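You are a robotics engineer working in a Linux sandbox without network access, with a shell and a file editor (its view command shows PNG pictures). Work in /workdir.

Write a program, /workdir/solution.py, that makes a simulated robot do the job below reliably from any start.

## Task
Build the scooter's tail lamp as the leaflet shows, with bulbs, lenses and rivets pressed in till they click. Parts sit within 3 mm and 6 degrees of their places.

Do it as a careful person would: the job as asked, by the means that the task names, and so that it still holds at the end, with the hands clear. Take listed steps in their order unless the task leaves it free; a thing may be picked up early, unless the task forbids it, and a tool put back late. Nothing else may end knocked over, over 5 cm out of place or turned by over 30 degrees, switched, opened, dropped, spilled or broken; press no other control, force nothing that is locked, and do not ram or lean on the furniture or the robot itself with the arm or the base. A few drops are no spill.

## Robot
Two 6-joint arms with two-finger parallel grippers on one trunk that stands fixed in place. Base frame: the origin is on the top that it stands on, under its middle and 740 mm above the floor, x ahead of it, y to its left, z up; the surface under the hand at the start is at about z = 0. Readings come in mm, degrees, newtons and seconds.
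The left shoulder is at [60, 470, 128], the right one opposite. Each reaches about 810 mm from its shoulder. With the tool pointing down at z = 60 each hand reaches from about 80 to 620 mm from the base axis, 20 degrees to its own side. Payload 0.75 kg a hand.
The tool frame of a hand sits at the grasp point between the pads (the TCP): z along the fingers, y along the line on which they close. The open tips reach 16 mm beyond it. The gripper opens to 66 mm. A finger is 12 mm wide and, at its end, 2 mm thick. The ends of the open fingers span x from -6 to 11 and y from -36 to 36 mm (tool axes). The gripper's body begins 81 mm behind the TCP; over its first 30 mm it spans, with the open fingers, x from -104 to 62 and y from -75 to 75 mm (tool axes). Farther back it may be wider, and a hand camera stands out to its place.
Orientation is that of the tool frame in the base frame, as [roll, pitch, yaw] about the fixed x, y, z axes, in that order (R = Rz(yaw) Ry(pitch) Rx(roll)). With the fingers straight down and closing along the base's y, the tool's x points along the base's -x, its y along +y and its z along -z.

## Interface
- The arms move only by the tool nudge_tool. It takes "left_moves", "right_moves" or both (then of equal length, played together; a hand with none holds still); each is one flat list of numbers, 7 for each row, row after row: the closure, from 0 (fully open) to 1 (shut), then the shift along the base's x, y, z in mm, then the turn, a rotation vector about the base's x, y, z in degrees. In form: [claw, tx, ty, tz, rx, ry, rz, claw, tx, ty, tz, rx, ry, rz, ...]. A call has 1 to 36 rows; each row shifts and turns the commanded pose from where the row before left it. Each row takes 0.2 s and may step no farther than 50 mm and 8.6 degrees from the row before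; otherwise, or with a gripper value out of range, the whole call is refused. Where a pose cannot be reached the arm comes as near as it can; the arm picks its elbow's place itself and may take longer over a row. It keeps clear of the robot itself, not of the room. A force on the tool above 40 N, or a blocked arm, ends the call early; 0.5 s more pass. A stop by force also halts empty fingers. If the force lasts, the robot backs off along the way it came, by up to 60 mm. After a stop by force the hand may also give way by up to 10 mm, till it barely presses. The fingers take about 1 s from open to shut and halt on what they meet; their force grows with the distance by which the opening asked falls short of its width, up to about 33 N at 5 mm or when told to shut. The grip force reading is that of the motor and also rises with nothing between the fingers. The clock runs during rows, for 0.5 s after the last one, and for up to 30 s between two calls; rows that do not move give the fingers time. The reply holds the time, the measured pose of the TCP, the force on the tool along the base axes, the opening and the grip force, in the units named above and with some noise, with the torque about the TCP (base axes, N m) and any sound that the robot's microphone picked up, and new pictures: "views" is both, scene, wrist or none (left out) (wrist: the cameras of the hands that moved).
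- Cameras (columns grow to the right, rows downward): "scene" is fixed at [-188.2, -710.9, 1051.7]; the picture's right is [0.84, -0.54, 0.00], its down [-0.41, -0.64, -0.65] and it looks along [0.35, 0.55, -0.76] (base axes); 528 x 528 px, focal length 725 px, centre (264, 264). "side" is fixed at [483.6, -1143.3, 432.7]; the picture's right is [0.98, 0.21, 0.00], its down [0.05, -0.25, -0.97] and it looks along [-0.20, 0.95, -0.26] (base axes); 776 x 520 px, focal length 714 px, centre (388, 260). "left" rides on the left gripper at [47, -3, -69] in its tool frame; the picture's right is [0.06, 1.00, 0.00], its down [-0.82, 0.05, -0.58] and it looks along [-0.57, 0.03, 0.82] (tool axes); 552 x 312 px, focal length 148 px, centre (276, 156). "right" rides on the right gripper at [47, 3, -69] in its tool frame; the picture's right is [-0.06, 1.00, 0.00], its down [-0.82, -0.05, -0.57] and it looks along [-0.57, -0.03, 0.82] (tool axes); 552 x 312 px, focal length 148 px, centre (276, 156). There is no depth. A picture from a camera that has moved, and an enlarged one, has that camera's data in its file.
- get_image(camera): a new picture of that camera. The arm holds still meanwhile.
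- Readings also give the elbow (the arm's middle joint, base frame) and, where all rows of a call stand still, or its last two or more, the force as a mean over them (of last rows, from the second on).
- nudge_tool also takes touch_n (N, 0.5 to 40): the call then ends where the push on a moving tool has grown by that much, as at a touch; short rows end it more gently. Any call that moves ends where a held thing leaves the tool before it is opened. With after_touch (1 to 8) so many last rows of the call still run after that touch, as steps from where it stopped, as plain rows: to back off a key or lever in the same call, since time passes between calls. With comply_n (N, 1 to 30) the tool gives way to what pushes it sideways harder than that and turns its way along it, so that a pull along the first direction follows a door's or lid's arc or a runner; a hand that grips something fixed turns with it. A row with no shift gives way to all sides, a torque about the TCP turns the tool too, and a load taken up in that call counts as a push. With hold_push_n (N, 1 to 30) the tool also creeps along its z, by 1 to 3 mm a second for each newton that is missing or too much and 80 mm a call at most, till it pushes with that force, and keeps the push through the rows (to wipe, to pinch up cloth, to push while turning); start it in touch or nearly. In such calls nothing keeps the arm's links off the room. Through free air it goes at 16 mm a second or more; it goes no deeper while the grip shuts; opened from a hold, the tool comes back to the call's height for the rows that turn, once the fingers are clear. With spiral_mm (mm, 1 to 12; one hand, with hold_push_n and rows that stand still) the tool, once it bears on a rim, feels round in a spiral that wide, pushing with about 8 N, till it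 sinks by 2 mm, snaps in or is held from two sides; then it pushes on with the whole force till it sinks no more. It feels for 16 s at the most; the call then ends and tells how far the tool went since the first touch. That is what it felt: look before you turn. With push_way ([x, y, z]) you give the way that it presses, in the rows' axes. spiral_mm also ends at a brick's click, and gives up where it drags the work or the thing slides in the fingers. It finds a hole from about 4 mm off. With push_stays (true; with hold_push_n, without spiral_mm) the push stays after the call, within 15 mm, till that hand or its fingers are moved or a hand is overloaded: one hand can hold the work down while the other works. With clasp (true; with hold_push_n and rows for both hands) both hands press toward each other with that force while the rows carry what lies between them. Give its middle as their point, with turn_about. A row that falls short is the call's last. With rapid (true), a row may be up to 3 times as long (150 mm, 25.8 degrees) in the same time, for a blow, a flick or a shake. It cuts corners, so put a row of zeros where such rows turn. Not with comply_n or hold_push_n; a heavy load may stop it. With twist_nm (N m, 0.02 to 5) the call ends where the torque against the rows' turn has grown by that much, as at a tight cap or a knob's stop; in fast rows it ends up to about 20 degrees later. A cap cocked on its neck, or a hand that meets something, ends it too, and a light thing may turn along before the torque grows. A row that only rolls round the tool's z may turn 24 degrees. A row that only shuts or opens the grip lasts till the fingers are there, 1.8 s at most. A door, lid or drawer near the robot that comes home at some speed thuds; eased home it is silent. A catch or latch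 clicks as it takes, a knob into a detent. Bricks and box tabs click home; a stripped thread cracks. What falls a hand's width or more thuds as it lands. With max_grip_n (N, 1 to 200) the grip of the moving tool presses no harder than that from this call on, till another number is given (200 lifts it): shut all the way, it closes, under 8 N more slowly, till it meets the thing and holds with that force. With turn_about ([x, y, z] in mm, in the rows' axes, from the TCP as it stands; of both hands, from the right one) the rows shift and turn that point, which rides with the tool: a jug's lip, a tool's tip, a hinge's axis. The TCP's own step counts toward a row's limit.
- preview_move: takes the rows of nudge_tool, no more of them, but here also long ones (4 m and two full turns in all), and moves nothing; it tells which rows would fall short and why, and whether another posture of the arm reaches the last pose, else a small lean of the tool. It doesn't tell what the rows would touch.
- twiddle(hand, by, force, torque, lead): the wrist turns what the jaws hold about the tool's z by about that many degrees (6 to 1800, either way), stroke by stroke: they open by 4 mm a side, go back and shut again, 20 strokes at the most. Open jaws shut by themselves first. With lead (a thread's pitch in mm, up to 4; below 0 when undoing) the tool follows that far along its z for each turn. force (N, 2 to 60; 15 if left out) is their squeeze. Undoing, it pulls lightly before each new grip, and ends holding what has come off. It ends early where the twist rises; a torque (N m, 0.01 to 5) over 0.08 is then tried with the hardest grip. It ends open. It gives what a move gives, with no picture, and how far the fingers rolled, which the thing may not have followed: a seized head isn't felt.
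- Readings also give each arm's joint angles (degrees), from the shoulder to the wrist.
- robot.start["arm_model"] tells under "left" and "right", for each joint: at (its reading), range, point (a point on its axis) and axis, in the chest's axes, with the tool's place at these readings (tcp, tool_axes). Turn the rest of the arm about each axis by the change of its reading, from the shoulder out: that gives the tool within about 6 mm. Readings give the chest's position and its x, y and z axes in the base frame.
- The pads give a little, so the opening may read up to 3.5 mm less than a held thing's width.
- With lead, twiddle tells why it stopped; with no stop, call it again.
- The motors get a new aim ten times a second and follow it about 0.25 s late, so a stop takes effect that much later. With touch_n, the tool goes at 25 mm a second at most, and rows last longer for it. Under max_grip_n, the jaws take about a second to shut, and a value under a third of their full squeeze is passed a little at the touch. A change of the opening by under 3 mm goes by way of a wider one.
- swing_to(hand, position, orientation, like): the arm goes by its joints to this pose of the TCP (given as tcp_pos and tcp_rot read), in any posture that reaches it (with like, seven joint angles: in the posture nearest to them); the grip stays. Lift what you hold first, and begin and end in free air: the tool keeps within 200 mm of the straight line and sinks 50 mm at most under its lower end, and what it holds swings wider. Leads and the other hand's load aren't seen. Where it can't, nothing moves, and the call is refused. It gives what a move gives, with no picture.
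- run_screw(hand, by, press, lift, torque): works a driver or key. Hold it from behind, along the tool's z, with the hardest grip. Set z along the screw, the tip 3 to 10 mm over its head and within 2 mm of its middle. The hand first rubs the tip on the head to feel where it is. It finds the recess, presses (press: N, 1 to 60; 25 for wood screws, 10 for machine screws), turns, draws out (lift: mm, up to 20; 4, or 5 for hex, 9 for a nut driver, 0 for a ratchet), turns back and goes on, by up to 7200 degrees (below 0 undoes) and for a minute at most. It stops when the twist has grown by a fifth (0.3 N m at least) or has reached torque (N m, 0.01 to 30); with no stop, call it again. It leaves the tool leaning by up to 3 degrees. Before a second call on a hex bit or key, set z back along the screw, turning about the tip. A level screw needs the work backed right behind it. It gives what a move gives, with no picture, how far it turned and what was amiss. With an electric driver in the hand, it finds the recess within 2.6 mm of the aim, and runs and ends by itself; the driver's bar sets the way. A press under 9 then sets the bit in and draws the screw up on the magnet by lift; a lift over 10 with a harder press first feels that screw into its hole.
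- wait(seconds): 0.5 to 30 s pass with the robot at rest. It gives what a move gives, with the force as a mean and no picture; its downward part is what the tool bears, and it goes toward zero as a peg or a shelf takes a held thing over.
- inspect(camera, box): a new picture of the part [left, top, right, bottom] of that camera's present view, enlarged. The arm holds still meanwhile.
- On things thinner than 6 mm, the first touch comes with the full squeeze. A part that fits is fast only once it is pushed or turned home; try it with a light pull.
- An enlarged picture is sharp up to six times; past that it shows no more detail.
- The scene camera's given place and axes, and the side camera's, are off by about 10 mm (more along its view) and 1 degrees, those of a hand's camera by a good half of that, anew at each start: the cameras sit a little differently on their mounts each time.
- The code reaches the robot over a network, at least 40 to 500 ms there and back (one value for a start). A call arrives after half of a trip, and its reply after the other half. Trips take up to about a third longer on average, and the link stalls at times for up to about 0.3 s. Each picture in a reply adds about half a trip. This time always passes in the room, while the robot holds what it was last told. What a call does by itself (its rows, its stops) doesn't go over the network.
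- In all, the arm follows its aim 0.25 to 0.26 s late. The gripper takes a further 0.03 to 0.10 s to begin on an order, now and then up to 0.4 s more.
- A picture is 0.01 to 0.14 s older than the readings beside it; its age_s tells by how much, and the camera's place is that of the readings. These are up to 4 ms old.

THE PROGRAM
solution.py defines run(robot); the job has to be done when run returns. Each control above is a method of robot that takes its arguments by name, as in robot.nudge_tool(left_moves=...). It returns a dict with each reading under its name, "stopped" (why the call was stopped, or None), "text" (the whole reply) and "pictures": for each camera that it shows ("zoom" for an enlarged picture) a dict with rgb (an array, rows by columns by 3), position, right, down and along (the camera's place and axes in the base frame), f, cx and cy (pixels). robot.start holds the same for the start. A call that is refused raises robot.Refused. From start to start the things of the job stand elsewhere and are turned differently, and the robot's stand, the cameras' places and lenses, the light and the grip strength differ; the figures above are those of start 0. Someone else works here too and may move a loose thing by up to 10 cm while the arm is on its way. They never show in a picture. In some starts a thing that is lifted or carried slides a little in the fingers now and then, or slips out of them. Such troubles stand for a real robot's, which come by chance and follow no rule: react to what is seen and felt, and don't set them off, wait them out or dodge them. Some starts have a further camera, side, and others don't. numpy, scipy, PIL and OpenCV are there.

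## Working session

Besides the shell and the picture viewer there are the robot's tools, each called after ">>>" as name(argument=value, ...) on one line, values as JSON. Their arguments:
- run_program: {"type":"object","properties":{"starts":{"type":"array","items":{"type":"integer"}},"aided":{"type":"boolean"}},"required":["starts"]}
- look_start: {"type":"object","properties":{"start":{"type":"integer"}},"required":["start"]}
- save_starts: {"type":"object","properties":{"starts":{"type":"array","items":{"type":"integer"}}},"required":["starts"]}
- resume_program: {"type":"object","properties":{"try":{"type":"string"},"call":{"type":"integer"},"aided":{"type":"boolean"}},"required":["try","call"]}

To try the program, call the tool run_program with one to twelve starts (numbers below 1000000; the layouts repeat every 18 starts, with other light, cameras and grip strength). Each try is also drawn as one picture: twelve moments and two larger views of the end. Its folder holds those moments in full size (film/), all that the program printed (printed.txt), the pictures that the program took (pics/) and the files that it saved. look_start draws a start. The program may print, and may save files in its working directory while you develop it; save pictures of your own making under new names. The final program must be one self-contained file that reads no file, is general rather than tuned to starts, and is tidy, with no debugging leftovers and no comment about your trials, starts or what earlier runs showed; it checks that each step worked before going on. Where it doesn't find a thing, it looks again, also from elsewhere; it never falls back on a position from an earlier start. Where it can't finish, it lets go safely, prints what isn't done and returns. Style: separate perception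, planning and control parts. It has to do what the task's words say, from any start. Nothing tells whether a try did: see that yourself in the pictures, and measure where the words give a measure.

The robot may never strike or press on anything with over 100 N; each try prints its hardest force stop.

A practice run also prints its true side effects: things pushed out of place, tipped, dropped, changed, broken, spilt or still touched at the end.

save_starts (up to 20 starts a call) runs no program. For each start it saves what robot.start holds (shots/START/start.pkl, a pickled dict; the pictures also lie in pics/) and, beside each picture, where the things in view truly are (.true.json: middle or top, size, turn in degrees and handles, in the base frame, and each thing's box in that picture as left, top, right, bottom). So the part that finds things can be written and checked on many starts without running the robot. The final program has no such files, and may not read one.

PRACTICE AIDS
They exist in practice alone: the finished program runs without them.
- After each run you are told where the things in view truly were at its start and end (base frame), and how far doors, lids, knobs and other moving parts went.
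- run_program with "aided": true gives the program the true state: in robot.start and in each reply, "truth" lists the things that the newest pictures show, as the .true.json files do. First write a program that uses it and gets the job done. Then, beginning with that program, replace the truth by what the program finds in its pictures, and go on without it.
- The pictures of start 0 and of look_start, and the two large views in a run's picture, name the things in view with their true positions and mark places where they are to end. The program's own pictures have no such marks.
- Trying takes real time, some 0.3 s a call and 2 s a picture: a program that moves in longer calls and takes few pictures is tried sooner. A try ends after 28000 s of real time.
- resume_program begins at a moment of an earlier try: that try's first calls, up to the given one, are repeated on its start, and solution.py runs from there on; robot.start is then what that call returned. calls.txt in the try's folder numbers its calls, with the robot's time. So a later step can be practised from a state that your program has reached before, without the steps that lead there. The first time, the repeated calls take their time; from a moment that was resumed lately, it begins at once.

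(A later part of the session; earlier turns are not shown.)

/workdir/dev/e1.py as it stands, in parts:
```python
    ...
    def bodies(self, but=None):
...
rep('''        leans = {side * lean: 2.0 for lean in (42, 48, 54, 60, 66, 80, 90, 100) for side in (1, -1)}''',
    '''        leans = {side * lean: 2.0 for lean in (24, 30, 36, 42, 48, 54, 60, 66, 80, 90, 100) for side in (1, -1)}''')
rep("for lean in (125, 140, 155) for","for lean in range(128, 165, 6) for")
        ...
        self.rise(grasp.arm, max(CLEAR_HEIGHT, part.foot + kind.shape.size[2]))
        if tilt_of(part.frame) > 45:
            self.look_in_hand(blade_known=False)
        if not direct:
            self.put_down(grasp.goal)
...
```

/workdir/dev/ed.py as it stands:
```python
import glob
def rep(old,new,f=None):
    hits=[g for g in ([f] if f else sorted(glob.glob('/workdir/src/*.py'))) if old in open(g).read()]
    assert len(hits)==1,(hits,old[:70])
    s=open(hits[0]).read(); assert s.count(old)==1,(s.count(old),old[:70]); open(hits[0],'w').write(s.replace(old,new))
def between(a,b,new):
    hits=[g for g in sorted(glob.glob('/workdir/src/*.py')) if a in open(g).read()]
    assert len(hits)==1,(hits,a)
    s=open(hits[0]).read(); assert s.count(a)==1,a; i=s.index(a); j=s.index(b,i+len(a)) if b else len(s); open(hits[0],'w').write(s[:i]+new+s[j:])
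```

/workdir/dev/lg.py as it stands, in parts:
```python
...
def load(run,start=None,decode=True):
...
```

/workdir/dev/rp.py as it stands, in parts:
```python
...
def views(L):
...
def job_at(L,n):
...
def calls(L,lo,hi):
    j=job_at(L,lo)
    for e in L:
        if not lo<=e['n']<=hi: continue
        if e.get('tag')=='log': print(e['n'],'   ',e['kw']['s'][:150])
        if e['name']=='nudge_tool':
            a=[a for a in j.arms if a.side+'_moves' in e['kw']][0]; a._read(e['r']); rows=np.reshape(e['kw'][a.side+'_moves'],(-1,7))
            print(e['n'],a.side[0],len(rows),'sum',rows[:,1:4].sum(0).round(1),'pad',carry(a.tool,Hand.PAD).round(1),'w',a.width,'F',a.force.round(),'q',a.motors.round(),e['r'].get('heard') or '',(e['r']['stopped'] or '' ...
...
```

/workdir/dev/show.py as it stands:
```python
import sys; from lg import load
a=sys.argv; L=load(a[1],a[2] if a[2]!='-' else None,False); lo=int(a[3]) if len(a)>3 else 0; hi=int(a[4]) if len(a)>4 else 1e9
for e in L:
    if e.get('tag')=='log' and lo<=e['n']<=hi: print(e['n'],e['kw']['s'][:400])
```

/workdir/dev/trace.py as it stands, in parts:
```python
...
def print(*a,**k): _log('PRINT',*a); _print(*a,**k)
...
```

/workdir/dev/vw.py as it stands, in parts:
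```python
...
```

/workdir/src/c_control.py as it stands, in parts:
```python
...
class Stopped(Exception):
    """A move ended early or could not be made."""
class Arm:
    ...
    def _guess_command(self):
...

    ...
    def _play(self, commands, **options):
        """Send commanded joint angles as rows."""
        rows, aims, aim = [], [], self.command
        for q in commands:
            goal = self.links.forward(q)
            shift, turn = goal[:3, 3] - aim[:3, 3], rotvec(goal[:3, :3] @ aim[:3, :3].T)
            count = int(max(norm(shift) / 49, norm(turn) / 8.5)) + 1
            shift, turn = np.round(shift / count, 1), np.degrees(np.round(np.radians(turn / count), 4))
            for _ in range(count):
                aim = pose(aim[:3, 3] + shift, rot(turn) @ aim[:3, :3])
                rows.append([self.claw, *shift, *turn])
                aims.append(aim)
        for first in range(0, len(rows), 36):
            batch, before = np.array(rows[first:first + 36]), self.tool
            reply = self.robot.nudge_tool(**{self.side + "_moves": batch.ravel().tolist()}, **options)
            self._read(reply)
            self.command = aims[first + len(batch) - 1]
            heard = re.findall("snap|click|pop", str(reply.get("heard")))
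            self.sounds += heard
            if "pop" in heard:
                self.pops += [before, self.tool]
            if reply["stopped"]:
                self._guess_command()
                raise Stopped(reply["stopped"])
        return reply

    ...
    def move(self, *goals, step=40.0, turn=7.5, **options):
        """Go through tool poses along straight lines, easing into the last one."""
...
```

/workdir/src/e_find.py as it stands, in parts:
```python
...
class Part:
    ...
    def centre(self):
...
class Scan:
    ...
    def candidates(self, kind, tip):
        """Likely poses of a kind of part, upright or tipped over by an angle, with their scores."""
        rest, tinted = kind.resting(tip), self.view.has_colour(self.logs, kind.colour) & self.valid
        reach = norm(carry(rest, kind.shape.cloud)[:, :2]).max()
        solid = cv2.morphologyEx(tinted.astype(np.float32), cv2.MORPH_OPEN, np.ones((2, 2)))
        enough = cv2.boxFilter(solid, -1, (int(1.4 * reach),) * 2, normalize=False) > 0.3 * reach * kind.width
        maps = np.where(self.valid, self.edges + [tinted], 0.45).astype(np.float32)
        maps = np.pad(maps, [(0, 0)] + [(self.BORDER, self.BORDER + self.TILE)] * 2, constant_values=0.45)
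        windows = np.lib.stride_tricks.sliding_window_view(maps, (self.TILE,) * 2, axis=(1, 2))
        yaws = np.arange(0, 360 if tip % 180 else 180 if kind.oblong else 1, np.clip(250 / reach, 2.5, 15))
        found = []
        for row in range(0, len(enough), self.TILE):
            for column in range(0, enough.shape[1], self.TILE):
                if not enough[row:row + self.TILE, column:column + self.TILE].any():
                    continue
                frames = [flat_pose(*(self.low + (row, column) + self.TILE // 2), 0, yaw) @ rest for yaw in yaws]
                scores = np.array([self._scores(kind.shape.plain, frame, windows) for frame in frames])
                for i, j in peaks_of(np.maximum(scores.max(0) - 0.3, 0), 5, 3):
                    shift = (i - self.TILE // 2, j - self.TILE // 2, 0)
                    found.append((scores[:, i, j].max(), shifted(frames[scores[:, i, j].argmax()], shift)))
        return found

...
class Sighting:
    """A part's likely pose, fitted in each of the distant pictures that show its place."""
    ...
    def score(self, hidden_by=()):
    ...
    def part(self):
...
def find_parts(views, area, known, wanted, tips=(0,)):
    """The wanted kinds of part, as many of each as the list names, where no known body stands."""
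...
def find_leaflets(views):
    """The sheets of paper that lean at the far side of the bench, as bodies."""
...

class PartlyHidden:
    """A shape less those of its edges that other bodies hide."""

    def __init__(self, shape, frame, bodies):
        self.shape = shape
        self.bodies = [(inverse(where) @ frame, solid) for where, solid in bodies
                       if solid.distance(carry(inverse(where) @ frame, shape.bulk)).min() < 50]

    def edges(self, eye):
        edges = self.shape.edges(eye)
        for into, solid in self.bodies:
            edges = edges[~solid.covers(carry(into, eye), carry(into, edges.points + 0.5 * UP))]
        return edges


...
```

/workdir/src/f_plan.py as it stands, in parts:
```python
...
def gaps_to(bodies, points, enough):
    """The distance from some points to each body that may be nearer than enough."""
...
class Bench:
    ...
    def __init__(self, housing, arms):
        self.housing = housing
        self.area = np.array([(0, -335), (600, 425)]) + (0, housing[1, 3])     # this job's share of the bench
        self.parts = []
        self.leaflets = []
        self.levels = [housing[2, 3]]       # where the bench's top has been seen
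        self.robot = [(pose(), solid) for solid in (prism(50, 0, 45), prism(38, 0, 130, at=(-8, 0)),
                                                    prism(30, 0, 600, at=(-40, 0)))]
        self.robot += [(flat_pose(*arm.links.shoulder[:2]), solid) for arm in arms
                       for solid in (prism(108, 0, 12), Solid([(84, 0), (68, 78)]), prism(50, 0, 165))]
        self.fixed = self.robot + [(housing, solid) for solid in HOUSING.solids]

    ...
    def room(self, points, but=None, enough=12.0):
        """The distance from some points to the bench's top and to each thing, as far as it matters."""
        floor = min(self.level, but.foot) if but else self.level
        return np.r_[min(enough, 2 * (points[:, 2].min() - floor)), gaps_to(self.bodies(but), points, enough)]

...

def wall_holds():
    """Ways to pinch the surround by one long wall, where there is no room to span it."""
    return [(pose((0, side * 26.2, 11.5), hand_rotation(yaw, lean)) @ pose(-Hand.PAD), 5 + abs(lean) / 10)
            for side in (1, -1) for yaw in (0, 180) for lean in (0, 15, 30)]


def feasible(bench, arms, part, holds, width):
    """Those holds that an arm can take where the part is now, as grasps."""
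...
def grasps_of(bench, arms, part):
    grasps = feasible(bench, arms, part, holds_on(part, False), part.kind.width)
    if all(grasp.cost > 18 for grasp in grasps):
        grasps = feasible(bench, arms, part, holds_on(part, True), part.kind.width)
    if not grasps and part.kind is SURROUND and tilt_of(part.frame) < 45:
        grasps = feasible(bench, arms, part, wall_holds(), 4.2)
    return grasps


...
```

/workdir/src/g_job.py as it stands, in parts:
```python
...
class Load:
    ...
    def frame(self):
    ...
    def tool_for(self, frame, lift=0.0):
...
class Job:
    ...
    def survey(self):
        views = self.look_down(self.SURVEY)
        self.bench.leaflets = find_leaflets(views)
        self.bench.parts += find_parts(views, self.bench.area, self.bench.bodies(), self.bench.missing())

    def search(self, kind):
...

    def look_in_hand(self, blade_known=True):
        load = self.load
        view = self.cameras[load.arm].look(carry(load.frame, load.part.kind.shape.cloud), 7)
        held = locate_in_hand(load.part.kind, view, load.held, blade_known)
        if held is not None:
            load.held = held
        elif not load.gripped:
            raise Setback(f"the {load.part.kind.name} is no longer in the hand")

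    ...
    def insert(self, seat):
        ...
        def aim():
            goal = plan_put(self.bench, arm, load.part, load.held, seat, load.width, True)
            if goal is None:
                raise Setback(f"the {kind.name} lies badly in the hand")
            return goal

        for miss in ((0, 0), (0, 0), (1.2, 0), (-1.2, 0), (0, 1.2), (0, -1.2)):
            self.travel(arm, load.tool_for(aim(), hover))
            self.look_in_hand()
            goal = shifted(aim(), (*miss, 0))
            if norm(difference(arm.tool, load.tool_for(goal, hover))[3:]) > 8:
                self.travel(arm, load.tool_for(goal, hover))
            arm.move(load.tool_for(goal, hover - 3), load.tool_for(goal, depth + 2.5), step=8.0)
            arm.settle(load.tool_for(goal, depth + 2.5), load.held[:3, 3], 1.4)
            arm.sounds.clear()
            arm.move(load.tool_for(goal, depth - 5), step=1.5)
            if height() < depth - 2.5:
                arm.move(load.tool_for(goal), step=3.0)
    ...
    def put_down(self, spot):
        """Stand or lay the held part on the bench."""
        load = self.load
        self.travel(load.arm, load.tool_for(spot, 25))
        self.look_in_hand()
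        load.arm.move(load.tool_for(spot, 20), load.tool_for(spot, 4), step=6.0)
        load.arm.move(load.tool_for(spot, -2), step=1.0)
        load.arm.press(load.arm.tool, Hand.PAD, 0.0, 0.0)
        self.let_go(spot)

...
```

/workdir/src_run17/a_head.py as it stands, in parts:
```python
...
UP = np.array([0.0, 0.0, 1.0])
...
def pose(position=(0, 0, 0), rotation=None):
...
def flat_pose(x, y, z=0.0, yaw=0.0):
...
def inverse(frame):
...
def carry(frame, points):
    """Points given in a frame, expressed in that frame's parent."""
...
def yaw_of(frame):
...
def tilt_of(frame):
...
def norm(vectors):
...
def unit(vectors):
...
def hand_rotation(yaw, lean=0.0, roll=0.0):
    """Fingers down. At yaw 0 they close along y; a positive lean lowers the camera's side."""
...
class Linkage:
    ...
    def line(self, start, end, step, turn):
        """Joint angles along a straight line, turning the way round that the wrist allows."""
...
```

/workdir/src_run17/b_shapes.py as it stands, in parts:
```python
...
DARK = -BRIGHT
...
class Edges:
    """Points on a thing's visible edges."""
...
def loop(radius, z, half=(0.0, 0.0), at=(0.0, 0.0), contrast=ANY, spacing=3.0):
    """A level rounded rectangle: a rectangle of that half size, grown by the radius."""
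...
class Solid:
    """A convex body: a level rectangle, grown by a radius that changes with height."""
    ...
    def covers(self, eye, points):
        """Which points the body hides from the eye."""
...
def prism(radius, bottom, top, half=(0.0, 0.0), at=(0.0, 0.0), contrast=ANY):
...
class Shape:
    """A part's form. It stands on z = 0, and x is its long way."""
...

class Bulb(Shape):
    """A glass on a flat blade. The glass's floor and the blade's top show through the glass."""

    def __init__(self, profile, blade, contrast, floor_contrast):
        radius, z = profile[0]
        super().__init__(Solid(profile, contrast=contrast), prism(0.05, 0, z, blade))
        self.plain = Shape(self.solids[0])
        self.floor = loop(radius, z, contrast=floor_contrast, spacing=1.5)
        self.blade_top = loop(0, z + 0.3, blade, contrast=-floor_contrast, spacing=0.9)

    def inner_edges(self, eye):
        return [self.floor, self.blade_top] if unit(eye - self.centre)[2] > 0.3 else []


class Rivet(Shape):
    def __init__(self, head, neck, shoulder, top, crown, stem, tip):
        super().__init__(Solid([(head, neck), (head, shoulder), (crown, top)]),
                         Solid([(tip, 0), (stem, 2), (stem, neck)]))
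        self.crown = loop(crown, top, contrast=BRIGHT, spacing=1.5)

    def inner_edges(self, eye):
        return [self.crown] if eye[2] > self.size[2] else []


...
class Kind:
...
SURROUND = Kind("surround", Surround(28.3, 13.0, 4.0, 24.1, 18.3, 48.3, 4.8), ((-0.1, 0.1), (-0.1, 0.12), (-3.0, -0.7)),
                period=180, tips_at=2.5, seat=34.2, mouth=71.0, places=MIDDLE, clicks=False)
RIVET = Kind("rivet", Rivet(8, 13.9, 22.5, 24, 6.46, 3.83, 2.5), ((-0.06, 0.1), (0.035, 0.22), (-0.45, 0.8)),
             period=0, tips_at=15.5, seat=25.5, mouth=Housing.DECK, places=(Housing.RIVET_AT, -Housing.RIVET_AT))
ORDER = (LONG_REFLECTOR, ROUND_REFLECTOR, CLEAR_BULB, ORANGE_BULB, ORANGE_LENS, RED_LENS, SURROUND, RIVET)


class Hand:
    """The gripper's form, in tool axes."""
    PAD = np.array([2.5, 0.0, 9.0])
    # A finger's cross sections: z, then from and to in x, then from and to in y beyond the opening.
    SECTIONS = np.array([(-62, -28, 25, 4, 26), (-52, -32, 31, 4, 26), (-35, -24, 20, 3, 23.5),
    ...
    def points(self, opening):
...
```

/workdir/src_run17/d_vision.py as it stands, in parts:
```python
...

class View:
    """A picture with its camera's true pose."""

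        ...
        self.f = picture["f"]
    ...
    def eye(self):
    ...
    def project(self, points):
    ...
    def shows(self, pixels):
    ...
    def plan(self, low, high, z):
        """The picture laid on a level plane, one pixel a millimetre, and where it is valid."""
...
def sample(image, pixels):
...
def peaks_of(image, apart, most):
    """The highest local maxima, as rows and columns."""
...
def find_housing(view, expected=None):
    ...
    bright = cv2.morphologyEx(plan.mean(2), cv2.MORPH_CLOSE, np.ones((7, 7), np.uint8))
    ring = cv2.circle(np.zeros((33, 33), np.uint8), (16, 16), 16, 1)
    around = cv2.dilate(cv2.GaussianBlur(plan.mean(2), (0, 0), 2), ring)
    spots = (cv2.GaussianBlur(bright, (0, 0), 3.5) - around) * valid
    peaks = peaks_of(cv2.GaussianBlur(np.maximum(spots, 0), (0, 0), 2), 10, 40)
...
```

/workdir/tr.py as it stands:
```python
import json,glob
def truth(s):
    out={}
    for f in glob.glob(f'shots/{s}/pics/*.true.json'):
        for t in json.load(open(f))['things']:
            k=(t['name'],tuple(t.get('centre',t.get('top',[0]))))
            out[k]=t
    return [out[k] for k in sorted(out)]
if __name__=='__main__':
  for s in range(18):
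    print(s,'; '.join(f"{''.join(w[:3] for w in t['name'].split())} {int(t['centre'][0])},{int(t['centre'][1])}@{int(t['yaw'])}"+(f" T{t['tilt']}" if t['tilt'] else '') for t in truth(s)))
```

View /workdir/v/a.png

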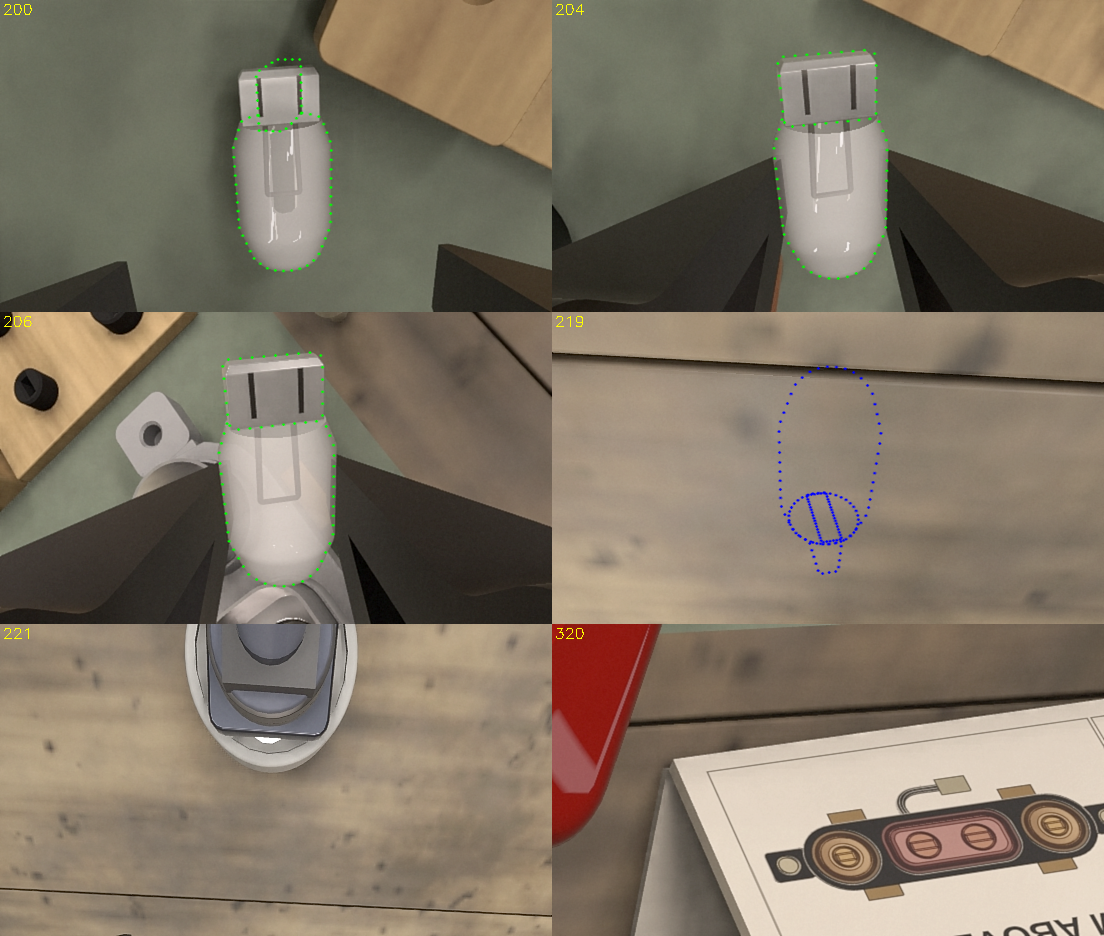

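```bash
cd /workdir && ./py dev/show.py 18 49 | grep -B3 -m2 'get down' | cut -c1-150;  ./py dev/show.py 18 47 | grep -B3 -m1 'get down' | cut -c1-150; ./py dev/show.py 18 52 | grep -B3 -m1 'get down' | cut -c1-150; ./py dev/show.py 18 52 | grep -B14 -A22 -m1 'find its seat' | cut -c1-150
```

```text
189 == clear bulb
193 find 2 views want 1 got 1 [('clear bulb', '410 -299 7', '90', '0.92')]
195 locate 0.6 -1.1 0.8 -1.8 6.2 173.6 z 6.2 like 0.98 sup 1.00/1.00/0.96#14
196 PRINT Setback: the fingers do not get down beside the clear bulb
197 == clear bulb
199 locate 0.4 -2.8 0.1 -0.5 6.8 178.5 z 9.1 like 1.00 sup 0.98/0.98/0.59#14
200 PRINT Setback: the fingers do not get down beside the clear bulb
1037 PRINT Setback: dev drop
1041 == rivet
1044 locate -1.8 1.5 -1.5 0.3 -0.5 -1.2 z 9.2 like 1.00 sup 1.00/1.00/1.00#2
1045 PRINT Setback: the fingers do not get down beside the rivet
138 find 2 views want 1 got 1 [('round reflector', '348 295 7', '180', '0.97')]
140 locate -1.1 -0.0 2.9 -0.0 0.0 -0.0 z 13.6 like 1.00 sup 0.76/0.76/0.47#2
142 locate 1.6 -0.9 0.5 -0.0 0.0 0.0 z 13.0 like 1.00 sup 0.76/0.76/0.71#2
143 PRINT Setback: the fingers do not get down beside the round reflector
308 inhand 0.8 2.6 0.2 31.8 -2.1 -28.7 sup 0.96/0.96/0.33#13
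308 DROP orange bulb 78 -228 65
311 PRINT Setback: dev drop
315 == orange bulb
320 find 2 views want 1 got 1 [('orange bulb', '81 -211 6', '90', '0.99')]
322 locate 0.9 -3.5 -0.4 -5.3 3.4 78.9 z 2.6 like 1.00 sup 0.93/0.95/0.90#14
324 took right 80 -211 4 lean 42 cost 18.1 w 13.3
326 inhand -3.1 -1.1 2.4 -115.3 -0.7 -108.2 sup 1.00/1.00/0.47#13
328 inhand 0.3 -0.1 0.3 0.9 -4.1 0.7 sup 0.77/0.80/0.80#2
333 inhand -0.8 -1.3 0.8 -61.2 -0.5 -56.8 sup 0.89/0.89/0.71#14
340 inhand -1.1 0.0 4.3 -3.2 1.7 -3.5 sup 0.82/0.83/0.83#2
347 inhand -0.1 -0.3 0.2 -2.5 0.0 -2.3 sup 0.75/0.83/0.83#2
353 inhand 0.3 -0.0 -0.5 -0.4 -0.4 -0.6 sup 0.72/0.87/0.87#2
358 inhand 0.0 0.0 -0.0 -0.3 -0.1 -0.4 sup 0.82/0.87/0.87#2
361 PRINT Setback: the orange bulb does not find its seat
361 PUTDOWN 370 18 7 90 -0
363 inhand 0.7 -3.2 -3.1 -28.7 -1.0 -23.6 sup 0.96/0.96/0.43#14
368 == orange bulb
370 locate -5.7 -4.6 -2.6 -1.9 0.0 45.5 z 5.5 like 1.00 sup 0.15/0.95/0.39#17
372 took right 363 3 6 lean 54 cost 15.6 w 13.3
374 inhand 1.1 2.8 1.6 59.4 -0.9 -41.0 sup 0.91/0.91/0.30#13
374 PRINT Setback: the orange bulb lies badly in the hand
374 PUTDOWN 370 18 7 90 45
376 inhand 0.0 0.1 -0.1 1.7 0.4 -1.1 sup 1.00/1.00/0.41#14
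381 == orange bulb
383 locate -1.1 0.3 -1.9 0.2 -0.5 52.8 z 5.5 like 1.00 sup 1.00/1.00/0.45#14
385 locate -1.5 2.0 1.0 2.3 1.0 27.6 z 3.0 like 1.00 sup 0.95/0.95/0.87#14
387 locate 0.3 -1.5 -0.5 -1.4 0.3 27.2 z 4.5 like 1.00 sup 0.98/0.98/0.43#14
389 took right 370 1 5 lean 54 cost 16.1 w 13.3
391 inhand 0.7 3.5 1.5 59.0 -0.1 -41.5 sup 0.87/0.87/0.29#13
391 PRINT Setback: the orange bulb lies badly in the hand
391 PUTDOWN 370 18 7 90 -162
393 inhand -0.1 -0.3 0.3 -4.5 -0.9 3.8 sup 1.00/1.00/0.38#14
398 == orange bulb
400 locate 0.9 -1.6 -0.5 -1.4 -0.6 123.0 z 5.8 like 1.00 sup 0.95/0.98/0.44#14
402 took right 368 0 6 lean 54 cost 16.5 w 13.3
404 inhand 0.7 1.8 0.2 40.6 -0.2 -27.4 sup 0.87/0.87/0.32#13
```

```bash
cd /workdir && ./py dev/rp.py 18 49 194 200 | grep -v '    '| cut -c1-170; ./py dev/rp.py 18 47 1043 1046 | grep -v '    '; ./py dev/rp.py 18 52 141 144 | grep -v '    '; ./py dev/vw.py 18 52 140 142 322 326 333 372 374 385 2>/dev/null || ./py dev/vw.py 18 52 140 142 322 326 333 370 374 385
```

```text
194 r 22 sum [ -90.2   47.4 -201.2] pad [ 408.8 -289.8   67.4] w 45.0 F [ 0.  0. -1.] q [ 41.  31.  88. -28.  76. -56.]  
196 r 13 sum [  0.7   1.7 -58.4] pad [ 411.2 -288.8   17.4] w 33.8 F [ 1. -0. 12.] q [ 42.  37.  90. -31.  70. -50.]  
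197 r 11 sum [ 2.   1.  90.7] pad [ 411.3 -288.9   97.8] w 34.0 F [ 1.  1. -1.] q [ 42.  29.  85. -29.  81. -57.]  
198 r 30 sum [ -1.8  -5.6 -29.8] pad [ 407.7 -290.5   66.4] w 45.0 F [ 0.  0. -0.] q [ 41.  31.  88. -29.  78. 125.]  
1043 r 19 sum [ -68.2  215.  -154.3] pad [ 209.1 -210.3   67.5] w 45.1 F [1. 1. 1.] q [ 50.  -3. 129.  25.  37. 126.]  
1045 r 13 sum [ -0.7   1.3 -55.8] pad [ 210.6 -206.7   15.9] w 29.8 F [-1. -0.  7.] q [ 50.   5. 134.  38.  24. 112.]  
1046 r 11 sum [ 0.1  2.1 88.4] pad [ 209.9 -206.9   98.1] w 29.9 F [ 0. -1. -0.] q [ 50.  -7. 126.  22.  42. 131.]  
141 l 23 sum [-12.  -12.1   2.1] pad [346.9 295.1  67.1] w 49.9 F [ 0.  1. -0.] q [-54.  24. 103.  39.  74.  47.]  
143 l 14 sum [  1.6  -0.3 -63.5] pad [348.5 294.2   8.5] w 49.5 F [-2.  1.  5.] q [-54.  32. 105.  41.  65.  40.]  
144 l 11 sum [-0.4 -0.1 96.2] pad [348.  294.1  97.8] w 49.9 F [ 1. -0.  0.] q [-54.  21. 101.  38.  78.  50.]  
```

View /workdir/v/a.png

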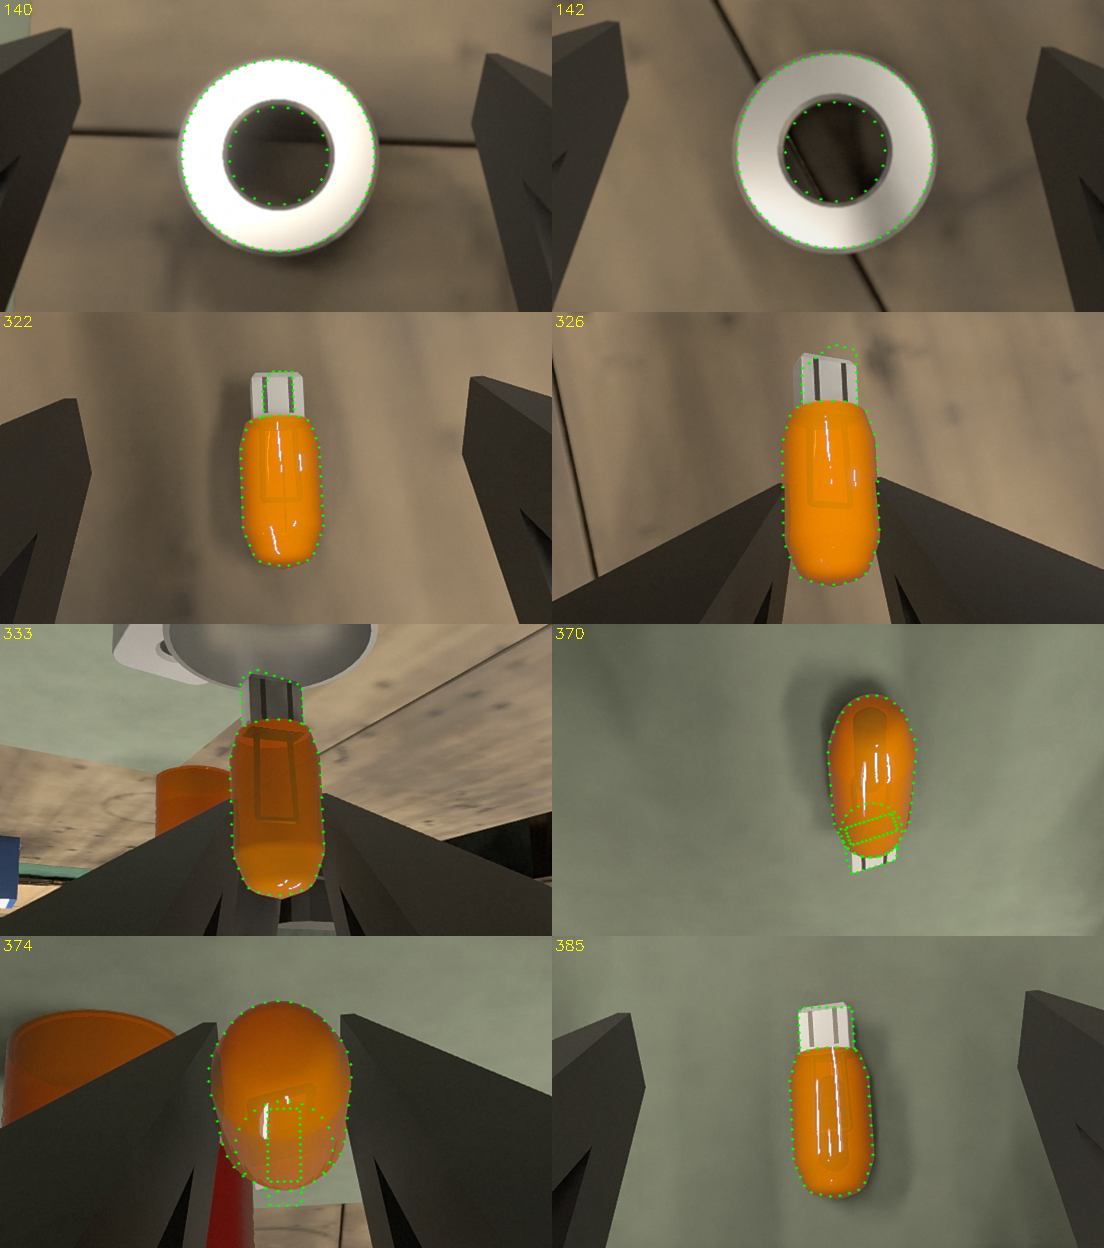

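```bash
cd /workdir && cat > dev/t1.py <<'E'
from rp import *
for n in (0,1,4,5,9,12):
    print(n,[{k:v for k,v in t.items() if k in('centre','size','yaw','foot_top_z')} for t in truth(n) if 'board' in t['name']])
E
./py dev/t1.py; ./py dev/vw.py 18 49 191 195 46 48
```

```text
0 [{'centre': [303.0, -255.0, 10.0], 'size': [96.0, 157.0, 19.0], 'yaw': -90.0, 'foot_top_z': [0.0, 19.0]}]
1 [{'centre': [304.0, -255.0, 10.0], 'size': [96.0, 157.0, 19.0], 'yaw': -90.0, 'foot_top_z': [0.0, 19.0]}]
4 [{'centre': [303.0, -205.0, 10.0], 'size': [96.0, 157.0, 19.0], 'yaw': -90.0, 'foot_top_z': [0.0, 19.0]}]
5 [{'centre': [304.0, -205.0, 10.0], 'size': [96.0, 157.0, 19.0], 'yaw': -90.0, 'foot_top_z': [0.0, 19.0]}]
9 [{'centre': [304.0, -249.0, 10.0], 'size': [96.0, 157.0, 19.0], 'yaw': -91.0, 'foot_top_z': [0.0, 19.0]}]
12 []Traceback (most recent call last):
  File "/workdir/dev/vw.py", line 5, in <module>
    v=V[n]; im=big(v,1,.8)
      ~^^^
KeyError: 46
```

View /workdir/v/a.png

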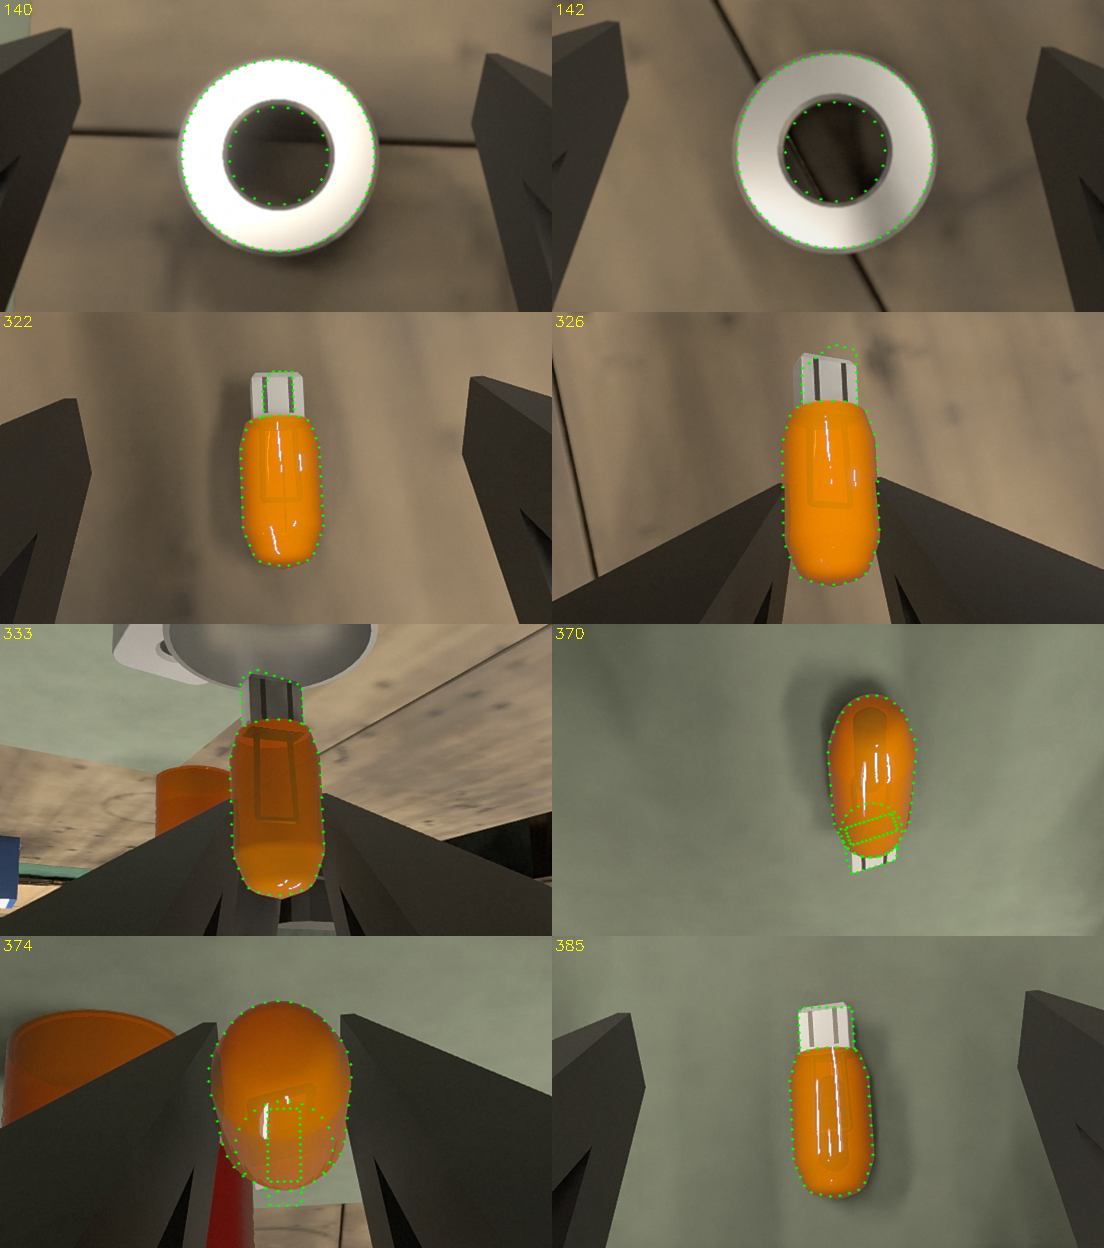

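```bash
cd /workdir && cat > dev/t1.py <<'E'
from rp import *
L=load('18','49'); V=views(L); B=prism(3,0,10,(75.5,45)); F=flat_pose(304,-255)
ns=[v.n for v in V if 42<v.n<75 and v.shows(v.project(carry(F,B.cloud))).mean()>.9]; print(*ns[:2])
E
./py dev/vw.py 18 49 191 195 $(./py dev/t1.py) && echo ok
```

```text
ok
```

View /workdir/v/a.png

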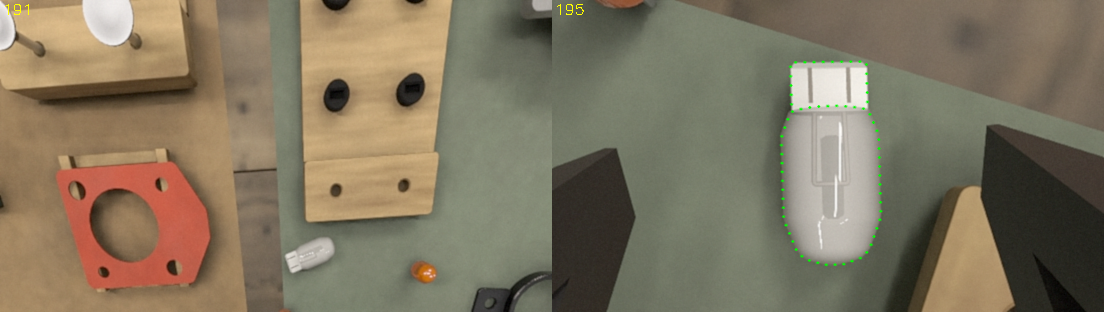

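```bash
cd /workdir && cat > dev/t1.py <<'E'
from rp import *
L=load('18','49'); V=views(L); F=flat_pose(304,-255)
ims=[]
S_=[prism(3,0,10,(75.5,45)),prism(3,10,14,(17,45),(58.5,0))]
vs=[v for v in V if 20<v.n<300 and v.side=='right' and v.shows(v.project(carry(F,S_[0].cloud))).mean()>.45]
print([(v.n,v.eye.round()) for v in vs])
for v in vs[:6]:
    lo,hi=np.array([210,-315]),np.array([400,-195]); x,y=np.meshgrid(np.arange(lo[0],hi[0],.4),np.arange(lo[1],hi[1],.4))
    im=sample(v.rgb,v.project(np.dstack([x,y,np.full(x.shape,19.)])))[...,::-1].copy()
    for gx in range(-80,81,20): cv2.line(im,(int((304+gx-210)/.4),0),(int((304+gx-210)/.4),300),(255,0,0),1)
    for gy in range(-40,41,20): cv2.line(im,(0,int((60+gy)/.4)),(475,int((60+gy)/.4)),(255,0,0),1)
    ims.append(im)
while len(ims)%3: ims.append(ims[0]*0)
cv2.imwrite('v/a.png',np.vstack([np.hstack(ims[i:i+3]) for i in range(0,len(ims),3)]))
E
./py dev/t1.py
```

```text
[(50, array([ 369., -259.,  330.])), (52, array([ 230., -260.,  331.])), (89, array([293., -79., 331.])), (191, array([ 359., -323.,  330.])), (262, array([ 401., -324.,  330.])), (279, array([ 406., -301.,  329.]))]
```

View /workdir/v/a.png

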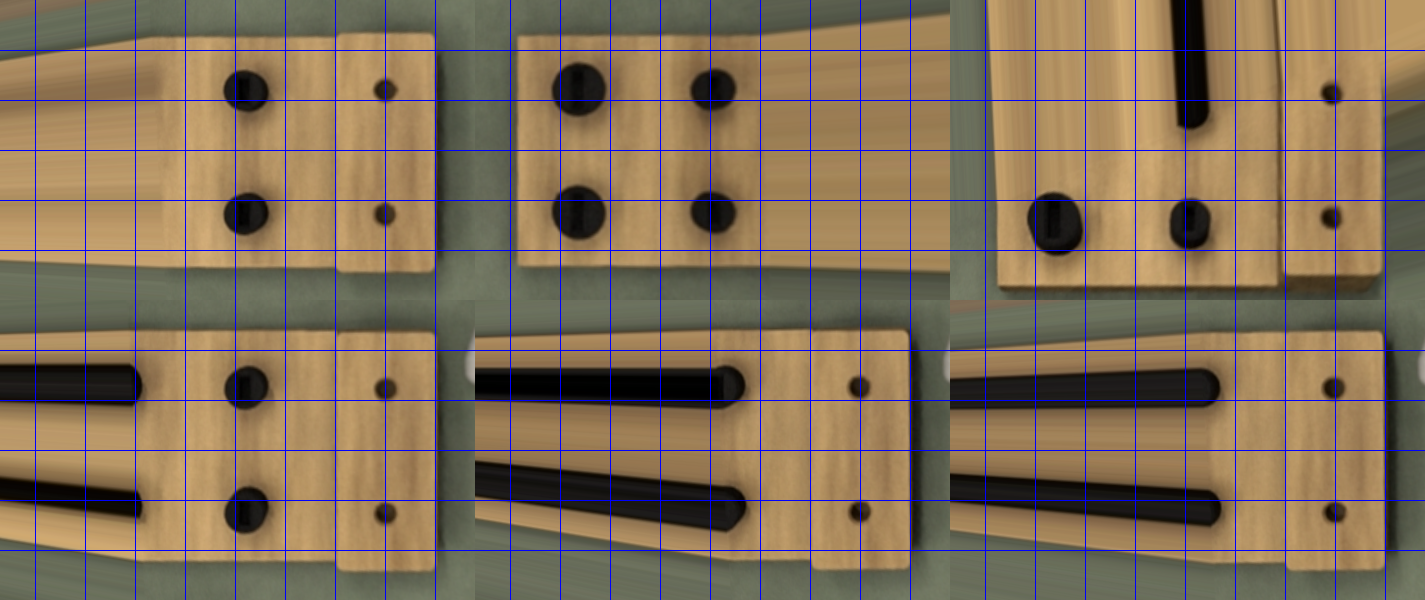

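```bash
cd /workdir && cat > dev/t1.py <<'E'
from rp import *
import collections,glob
L=load('18','47',False)
ref=set(L[0]['r'])
for e in L:
    if e['name']=='nudge_tool' and e['n'] in(205,213): print(e['r']['text'][:330].replace('\n',' | '),[k for k in e['r'] if k not in ref])
C=collections.Counter()
for s in (44,47,49,50,52,53,57,69):
    for e in load('17',str(s),False):
        if e['name']=='nudge_tool': C[re.sub(r'[-\d.]+','#',e['r']['text'].split('\n')[0])[:200]]+=1
print(C)
E
./py dev/t1.py; ./py dev/show.py 18 52 430 | cut -c1-120 | tail -14
```

```text
time_s: 429.6 | left_tcp_pos: [285.1, 436.5, 227.1] | left_tcp_rot: [176.6, 1.5, 179.9] | left_ft_force: [0.0, 0.6, -0.2] | left_wrist_torque: [0.02, 0.0, -0.01] | left_width: 65.8 | left_gripper_force: 0.0 | left_joint angles: [11.6, -25.5, 0.0, 115.1, -3.6, 89.6, 11.5] | left_elbow: [-13.9, 485.0, 424.0] | right_tcp_pos: [227.8, -74.3, 110.7] | r ['right hand out of reach, approached as far as the arm can', "right joints allow a turn about the tool's z of"]
time_s: 465.9 | left_tcp_pos: [285.1, 436.5, 227.0] | left_tcp_rot: [176.6, 1.5, 179.9] | left_ft_force: [-0.4, 0.3, -0.9] | left_wrist_torque: [0.0, -0.01, -0.01] | left_width: 65.8 | left_gripper_force: 0.1 | left_joint angles: [11.6, -25.5, 0.0, 115.1, -3.6, 89.6, 11.5] | left_elbow: [-13.9, 485.0, 424.0] | right_tcp_pos: [155.7, -76.0, 45.2] |  ["right joints allow a turn about the tool's z of"]
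Counter({'time_s: #': 2134})
455 == orange bulb
457 locate -1.8 3.0 -2.2 0.4 0.9 25.9 z 5.5 like 1.00 sup 0.98/0.98/0.43#14
459 took right 367 2 6 lean 36 cost 24.2 w 13.3
461 inhand 0.2 2.7 7.5 82.5 3.1 -104.0 sup 0.77/0.77/0.27#13
463 inhand 1.4 2.3 -1.6 31.5 3.5 -43.9 sup 0.63/0.72/0.45#17
463 PRINT Setback: the orange bulb lies badly in the hand
463 SKIP orange bulb a step has failed ten times over
463 PUTDOWN 370 18 6 90 -0
465 inhand 5.4 1.2 1.7 96.3 4.0 -136.2 sup 0.96/0.96/0.37#14
466 PRINT Cannot finish: stopped in row 16 (right hand): the force on the tool passed its limit at 42 N (the readings ar
468 PUTDOWN 367 20 5 89 176
470 inhand 1.3 1.2 -2.6 15.5 1.0 -24.9 sup 0.78/0.78/0.33#14
476 PRINT Not done: orange bulb not fitted; orange lens not fitted; orange lens not fitted; red lens not fitted; surroun
476 cpu 137
```

```bash
cd /workdir && cat > dev/e2.py <<'E'
from ed import *
rep('''            if reply["stopped"]:
                self._guess_command()
                raise Stopped(reply["stopped"])
''','''            if reply["stopped"] or "out of reach" in reply["text"]:
                self._guess_command()
                raise Stopped(reply["stopped"] or "a pose is out of reach")
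''')
# bulb strips
between('class Bulb(Shape):','class Rivet(','''class Bulb(Shape):
    """A glass on a flat blade. The blade's top shows through the glass, and each face has two dark strips."""

    def __init__(self, profile, blade, contrast, floor_contrast):
        radius, z = profile[0]
        super().__init__(Solid(profile, contrast=contrast), prism(0.05, 0, z, blade))
        self.plain = Shape(self.solids[0])
        self.floor = loop(radius, z, contrast=floor_contrast, spacing=1.5)
        self.blade_top = loop(0, z + 0.3, blade, contrast=-floor_contrast, spacing=0.9)
        face, strip, side, up = np.array(list(itertools.product((1, -1), (1, -1), (1, -1), range(2, 8)))).T
        self.strips = Edges(np.c_[strip * blade[0] / 2 + 0.3 * side, face * blade[1], up], np.tile(UP, (len(up), 1)),
                            np.outer(side, (1, 0, 0)), np.tile(DARK, (len(up), 1)))

    def inner_edges(self, eye):
        sight = unit(eye - self.centre)
        facing = np.sign(self.strips.points[:, 1]) * sight[1] > 0.3
        strips = self.strips[facing & ~self.solids[0].covers(eye, self.strips.points)]
        return [strips, self.floor, self.blade_top] if sight[2] > 0.45 else [strips]


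''')
rep('''class Hand:''','''# The wooden board for spare bulbs is no part of the lamp, but it can be in the fingers' way.
BOARD = Kind("board", Shape(prism(1, 0, 7, (77.5, 47)), prism(1, 0, 19, (19, 47), (58.5, 0)),
                            *(prism(radius, 7, 17, at=(x, y), contrast=DARK)
                              for radius, x in ((10.5, -53.5), (8.5, 2)) for y in (25, -25))),
             ((0.1, 0.35), (0.2, 0.7), (-0.7, 0.4)), period=360, tips_at=0, seat=0, mouth=0, places=())


class Hand:''')
rep('''SURROUND, RIVET)


# The wooden''','''SURROUND, RIVET)
# The wooden''')
rep("else 180 if kind.oblong else 1,","else kind.period if kind.oblong else 1,")
rep('''        self.leaflets = []
''','''        self.leaflets = []
        self.boards = []
''')
rep('''        return np.r_[min(enough, 2 * (points[:, 2].min() - floor)), gaps_to(self.bodies(but), points, enough)]''',
'''        bodies = self.bodies(but) + [body for board in self.boards for body in board.bodies]
        return np.r_[min(enough, 2 * (points[:, 2].min() - floor)), gaps_to(bodies, points, enough)]''')
rep('''        self.bench.leaflets = find_leaflets(views)
''','''        self.bench.leaflets = find_leaflets(views)
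        self.bench.boards = find_parts(views, self.bench.area, self.bench.bodies(), [BOARD])
''')
rep('''        self.look_in_hand()
        load.arm.move(load.tool_for(spot, 20)''','''        load.arm.move(load.tool_for(spot, 20)''')
rep('''        if tilt_of(part.frame) > 45:
            self.look_in_hand(blade_known=False)
''','')
rep("    def look_in_hand(self, blade_known=True):","    def look_in_hand(self):")
rep("view, load.held, blade_known)\n        if held","view, load.held, blade_known=not load.part.lying)\n        if held")
rep('''def wall_holds():''','''def end_holds(part):
    """Ways to hold a lying part by its two ends, where there is no room beside it."""
    axis = part.frame[:3, 2]
    yaw = np.degrees(np.arctan2(axis[1], axis[0]))
    pad = np.r_[part.centre[:2], max(part.centre[2], part.foot + 9.5)]
    return [(inverse(part.frame) @ pose(pad, hand_rotation(yaw + turn, lean)) @ pose(-Hand.PAD), 6 + abs(lean) / 10)
            for turn in (90, -90) for lean in (-20, 0, 20)]


def wall_holds():''')
rep('''    if not grasps and part.kind is SURROUND''','''    if part.lying:
        grasps += feasible(bench, arms, part, end_holds(part), part.kind.shape.size[2])
    if not grasps and part.kind is SURROUND''')
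rep('''        leans = {side * lean: 2.0 for lean in (24,''','''        leans = {side * lean: 4.0 - 2 * side for lean in (24,''')
E
./py dev/e2.py && ./build && cat > dev/t1.py <<'E'
from rp import *
import glob
for s in (44,47,49,50,52,53,57,69):
    L=load('17',str(s)); V=views(L); n0=[e['n'] for e in L if e.get('tag')=='log' and e['kw']['s'].startswith('housing')][0]; n1=[e['n'] for e in L if e.get('tag')=='log' and e['kw']['s'].startswith('find')][0]
    j=job_at(L,0); b=j.bench; b.parts=[]; vs=[v for v in V if n0<v.n<=n1]; t=time.time()
    P=find_parts(vs,b.area,b.bodies(),[BOARD])
    print(s,sum('out of reach' in e['r'].get('text','') for e in L),[(p.frame[:3,3].round(1),round(yaw_of(p.frame),1),round(Sighting(p,vs).score(),2)) for p in P],round(time.time()-t))
E
./py dev/t1.py
```

```text
Still running in the background as job /tmp/bash_jobs.1000/ea2a258e0098 (pid 4902).
```

```bash
cat /tmp/bash_jobs.1000/ea2a258e0098/stdout /tmp/bash_jobs.1000/ea2a258e0098/stderr; ps aux | grep t1.py | head -3
```

```text
agent     4931  0.0  0.0   4320  2612 ?        S    01:25   0:00 grep t1.py
```

```bash
kill -- -$(cat /tmp/bash_jobs.1000/ea2a258e0098/pid); cd /workdir && cat > dev/e2.py <<'E'
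from ed import *
rep("else kind.period if kind.oblong else 1,","else 180 if kind.oblong else 1,")
rep("self.boards = []","self.board = []")
rep('''        bodies = self.bodies(but) + [body for board in self.boards for body in board.bodies]
''','''        bodies = self.bodies(but) + self.board
''')
rep("self.bench.boards = find_parts(views, self.bench.area, self.bench.bodies(), [BOARD])","self.bench.board = find_board(views, self.bench.area)")
rep('''class PartlyHidden:''','''def find_board(views, area):
    """The board for spare bulbs, found by a pair of its black sockets, as bodies."""
    spots = 0
    for view in views:
        logs, valid = view.plan(*np.round(area), 15.0)
        grey = cv2.GaussianBlur(logs.mean(2), (0, 0), 3)
        spots = np.maximum(spots, (cv2.erode(grey, RING) - grey) * valid)
    peaks = peaks_of(cv2.GaussianBlur(spots, (0, 0), 2), 10, 12) + area[0]
    frames = [flat_pose(*(a + b) / 2, 0, np.degrees(np.arctan2(a[0] - b[0], b[1] - a[1])))
              for a, b in itertools.permutations(peaks, 2) if abs(norm(b - a) - 50) < 5]
    best = max((Sighting(Part(BOARD, frame), views) for frame in frames), key=Sighting.score, default=None)
    return best.part().bodies if best and best.score() > 0.5 else []


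class PartlyHidden:''')
rep('''    ring = cv2.circle(np.zeros((33, 33), np.uint8), (16, 16), 16, 1)
    around = cv2.dilate(cv2.GaussianBlur(plan.mean(2), (0, 0), 2), ring)
''','''    around = cv2.dilate(cv2.GaussianBlur(plan.mean(2), (0, 0), 2), RING)
''')
rep('''class View:''','''RING = cv2.circle(np.zeros((33, 33), np.uint8), (16, 16), 16, 1)      # goes round a socket


class View:''')
between('BOARD = Kind(','''             ((0.1, 0.35)''','''BOARD = Kind("board", Shape(prism(1, 0, 7, (77.5, 47), (-2, 0)), prism(1, 0, 19, (19, 47), (56.5, 0)),
                            *(prism(radius, 7, 17, at=(x, y), contrast=DARK)
                              for radius, x in ((10.5, -55.5), (8.5, 0)) for y in (25, -25))),
''')
E
./py dev/e2.py && ./build && sed -i 's/P=find_parts(vs,b.area,b.bodies(),\[BOARD\])/P=[Part(BOARD,f) for f,_ in find_board(vs,b.area)[:1]]/' dev/t1.py && timeout 400 ./py dev/t1.py
```

```text
44 0 [(array([ 306.3, -255.2,   -1. ]), np.float64(-0.4), np.float64(0.98))] 2
47 0 [(array([ 305.7, -256.3,   -0.2]), np.float64(0.5), np.float64(0.99))] 2
49 0 [(array([ 307.4, -254.5,   -1. ]), np.float64(-0.0), np.float64(0.99))] 2
50 0 [(array([ 308.9, -252.7,   -0.1]), np.float64(0.1), np.float64(0.99))] 2
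52 0 [(array([ 306.4, -254.6,   -1.3]), np.float64(0.4), np.float64(0.99))] 1
53 0 [(array([ 302.8, -254.4,   -1. ]), np.float64(0.0), np.float64(0.99))] 2
57 0 [(array([ 303.3, -257.1,   -2.1]), np.float64(-0.0), np.float64(0.99))] 2
69 0 [(array([ 308.2, -254.7,   -0.9]), np.float64(0.3), np.float64(0.99))] 2
```

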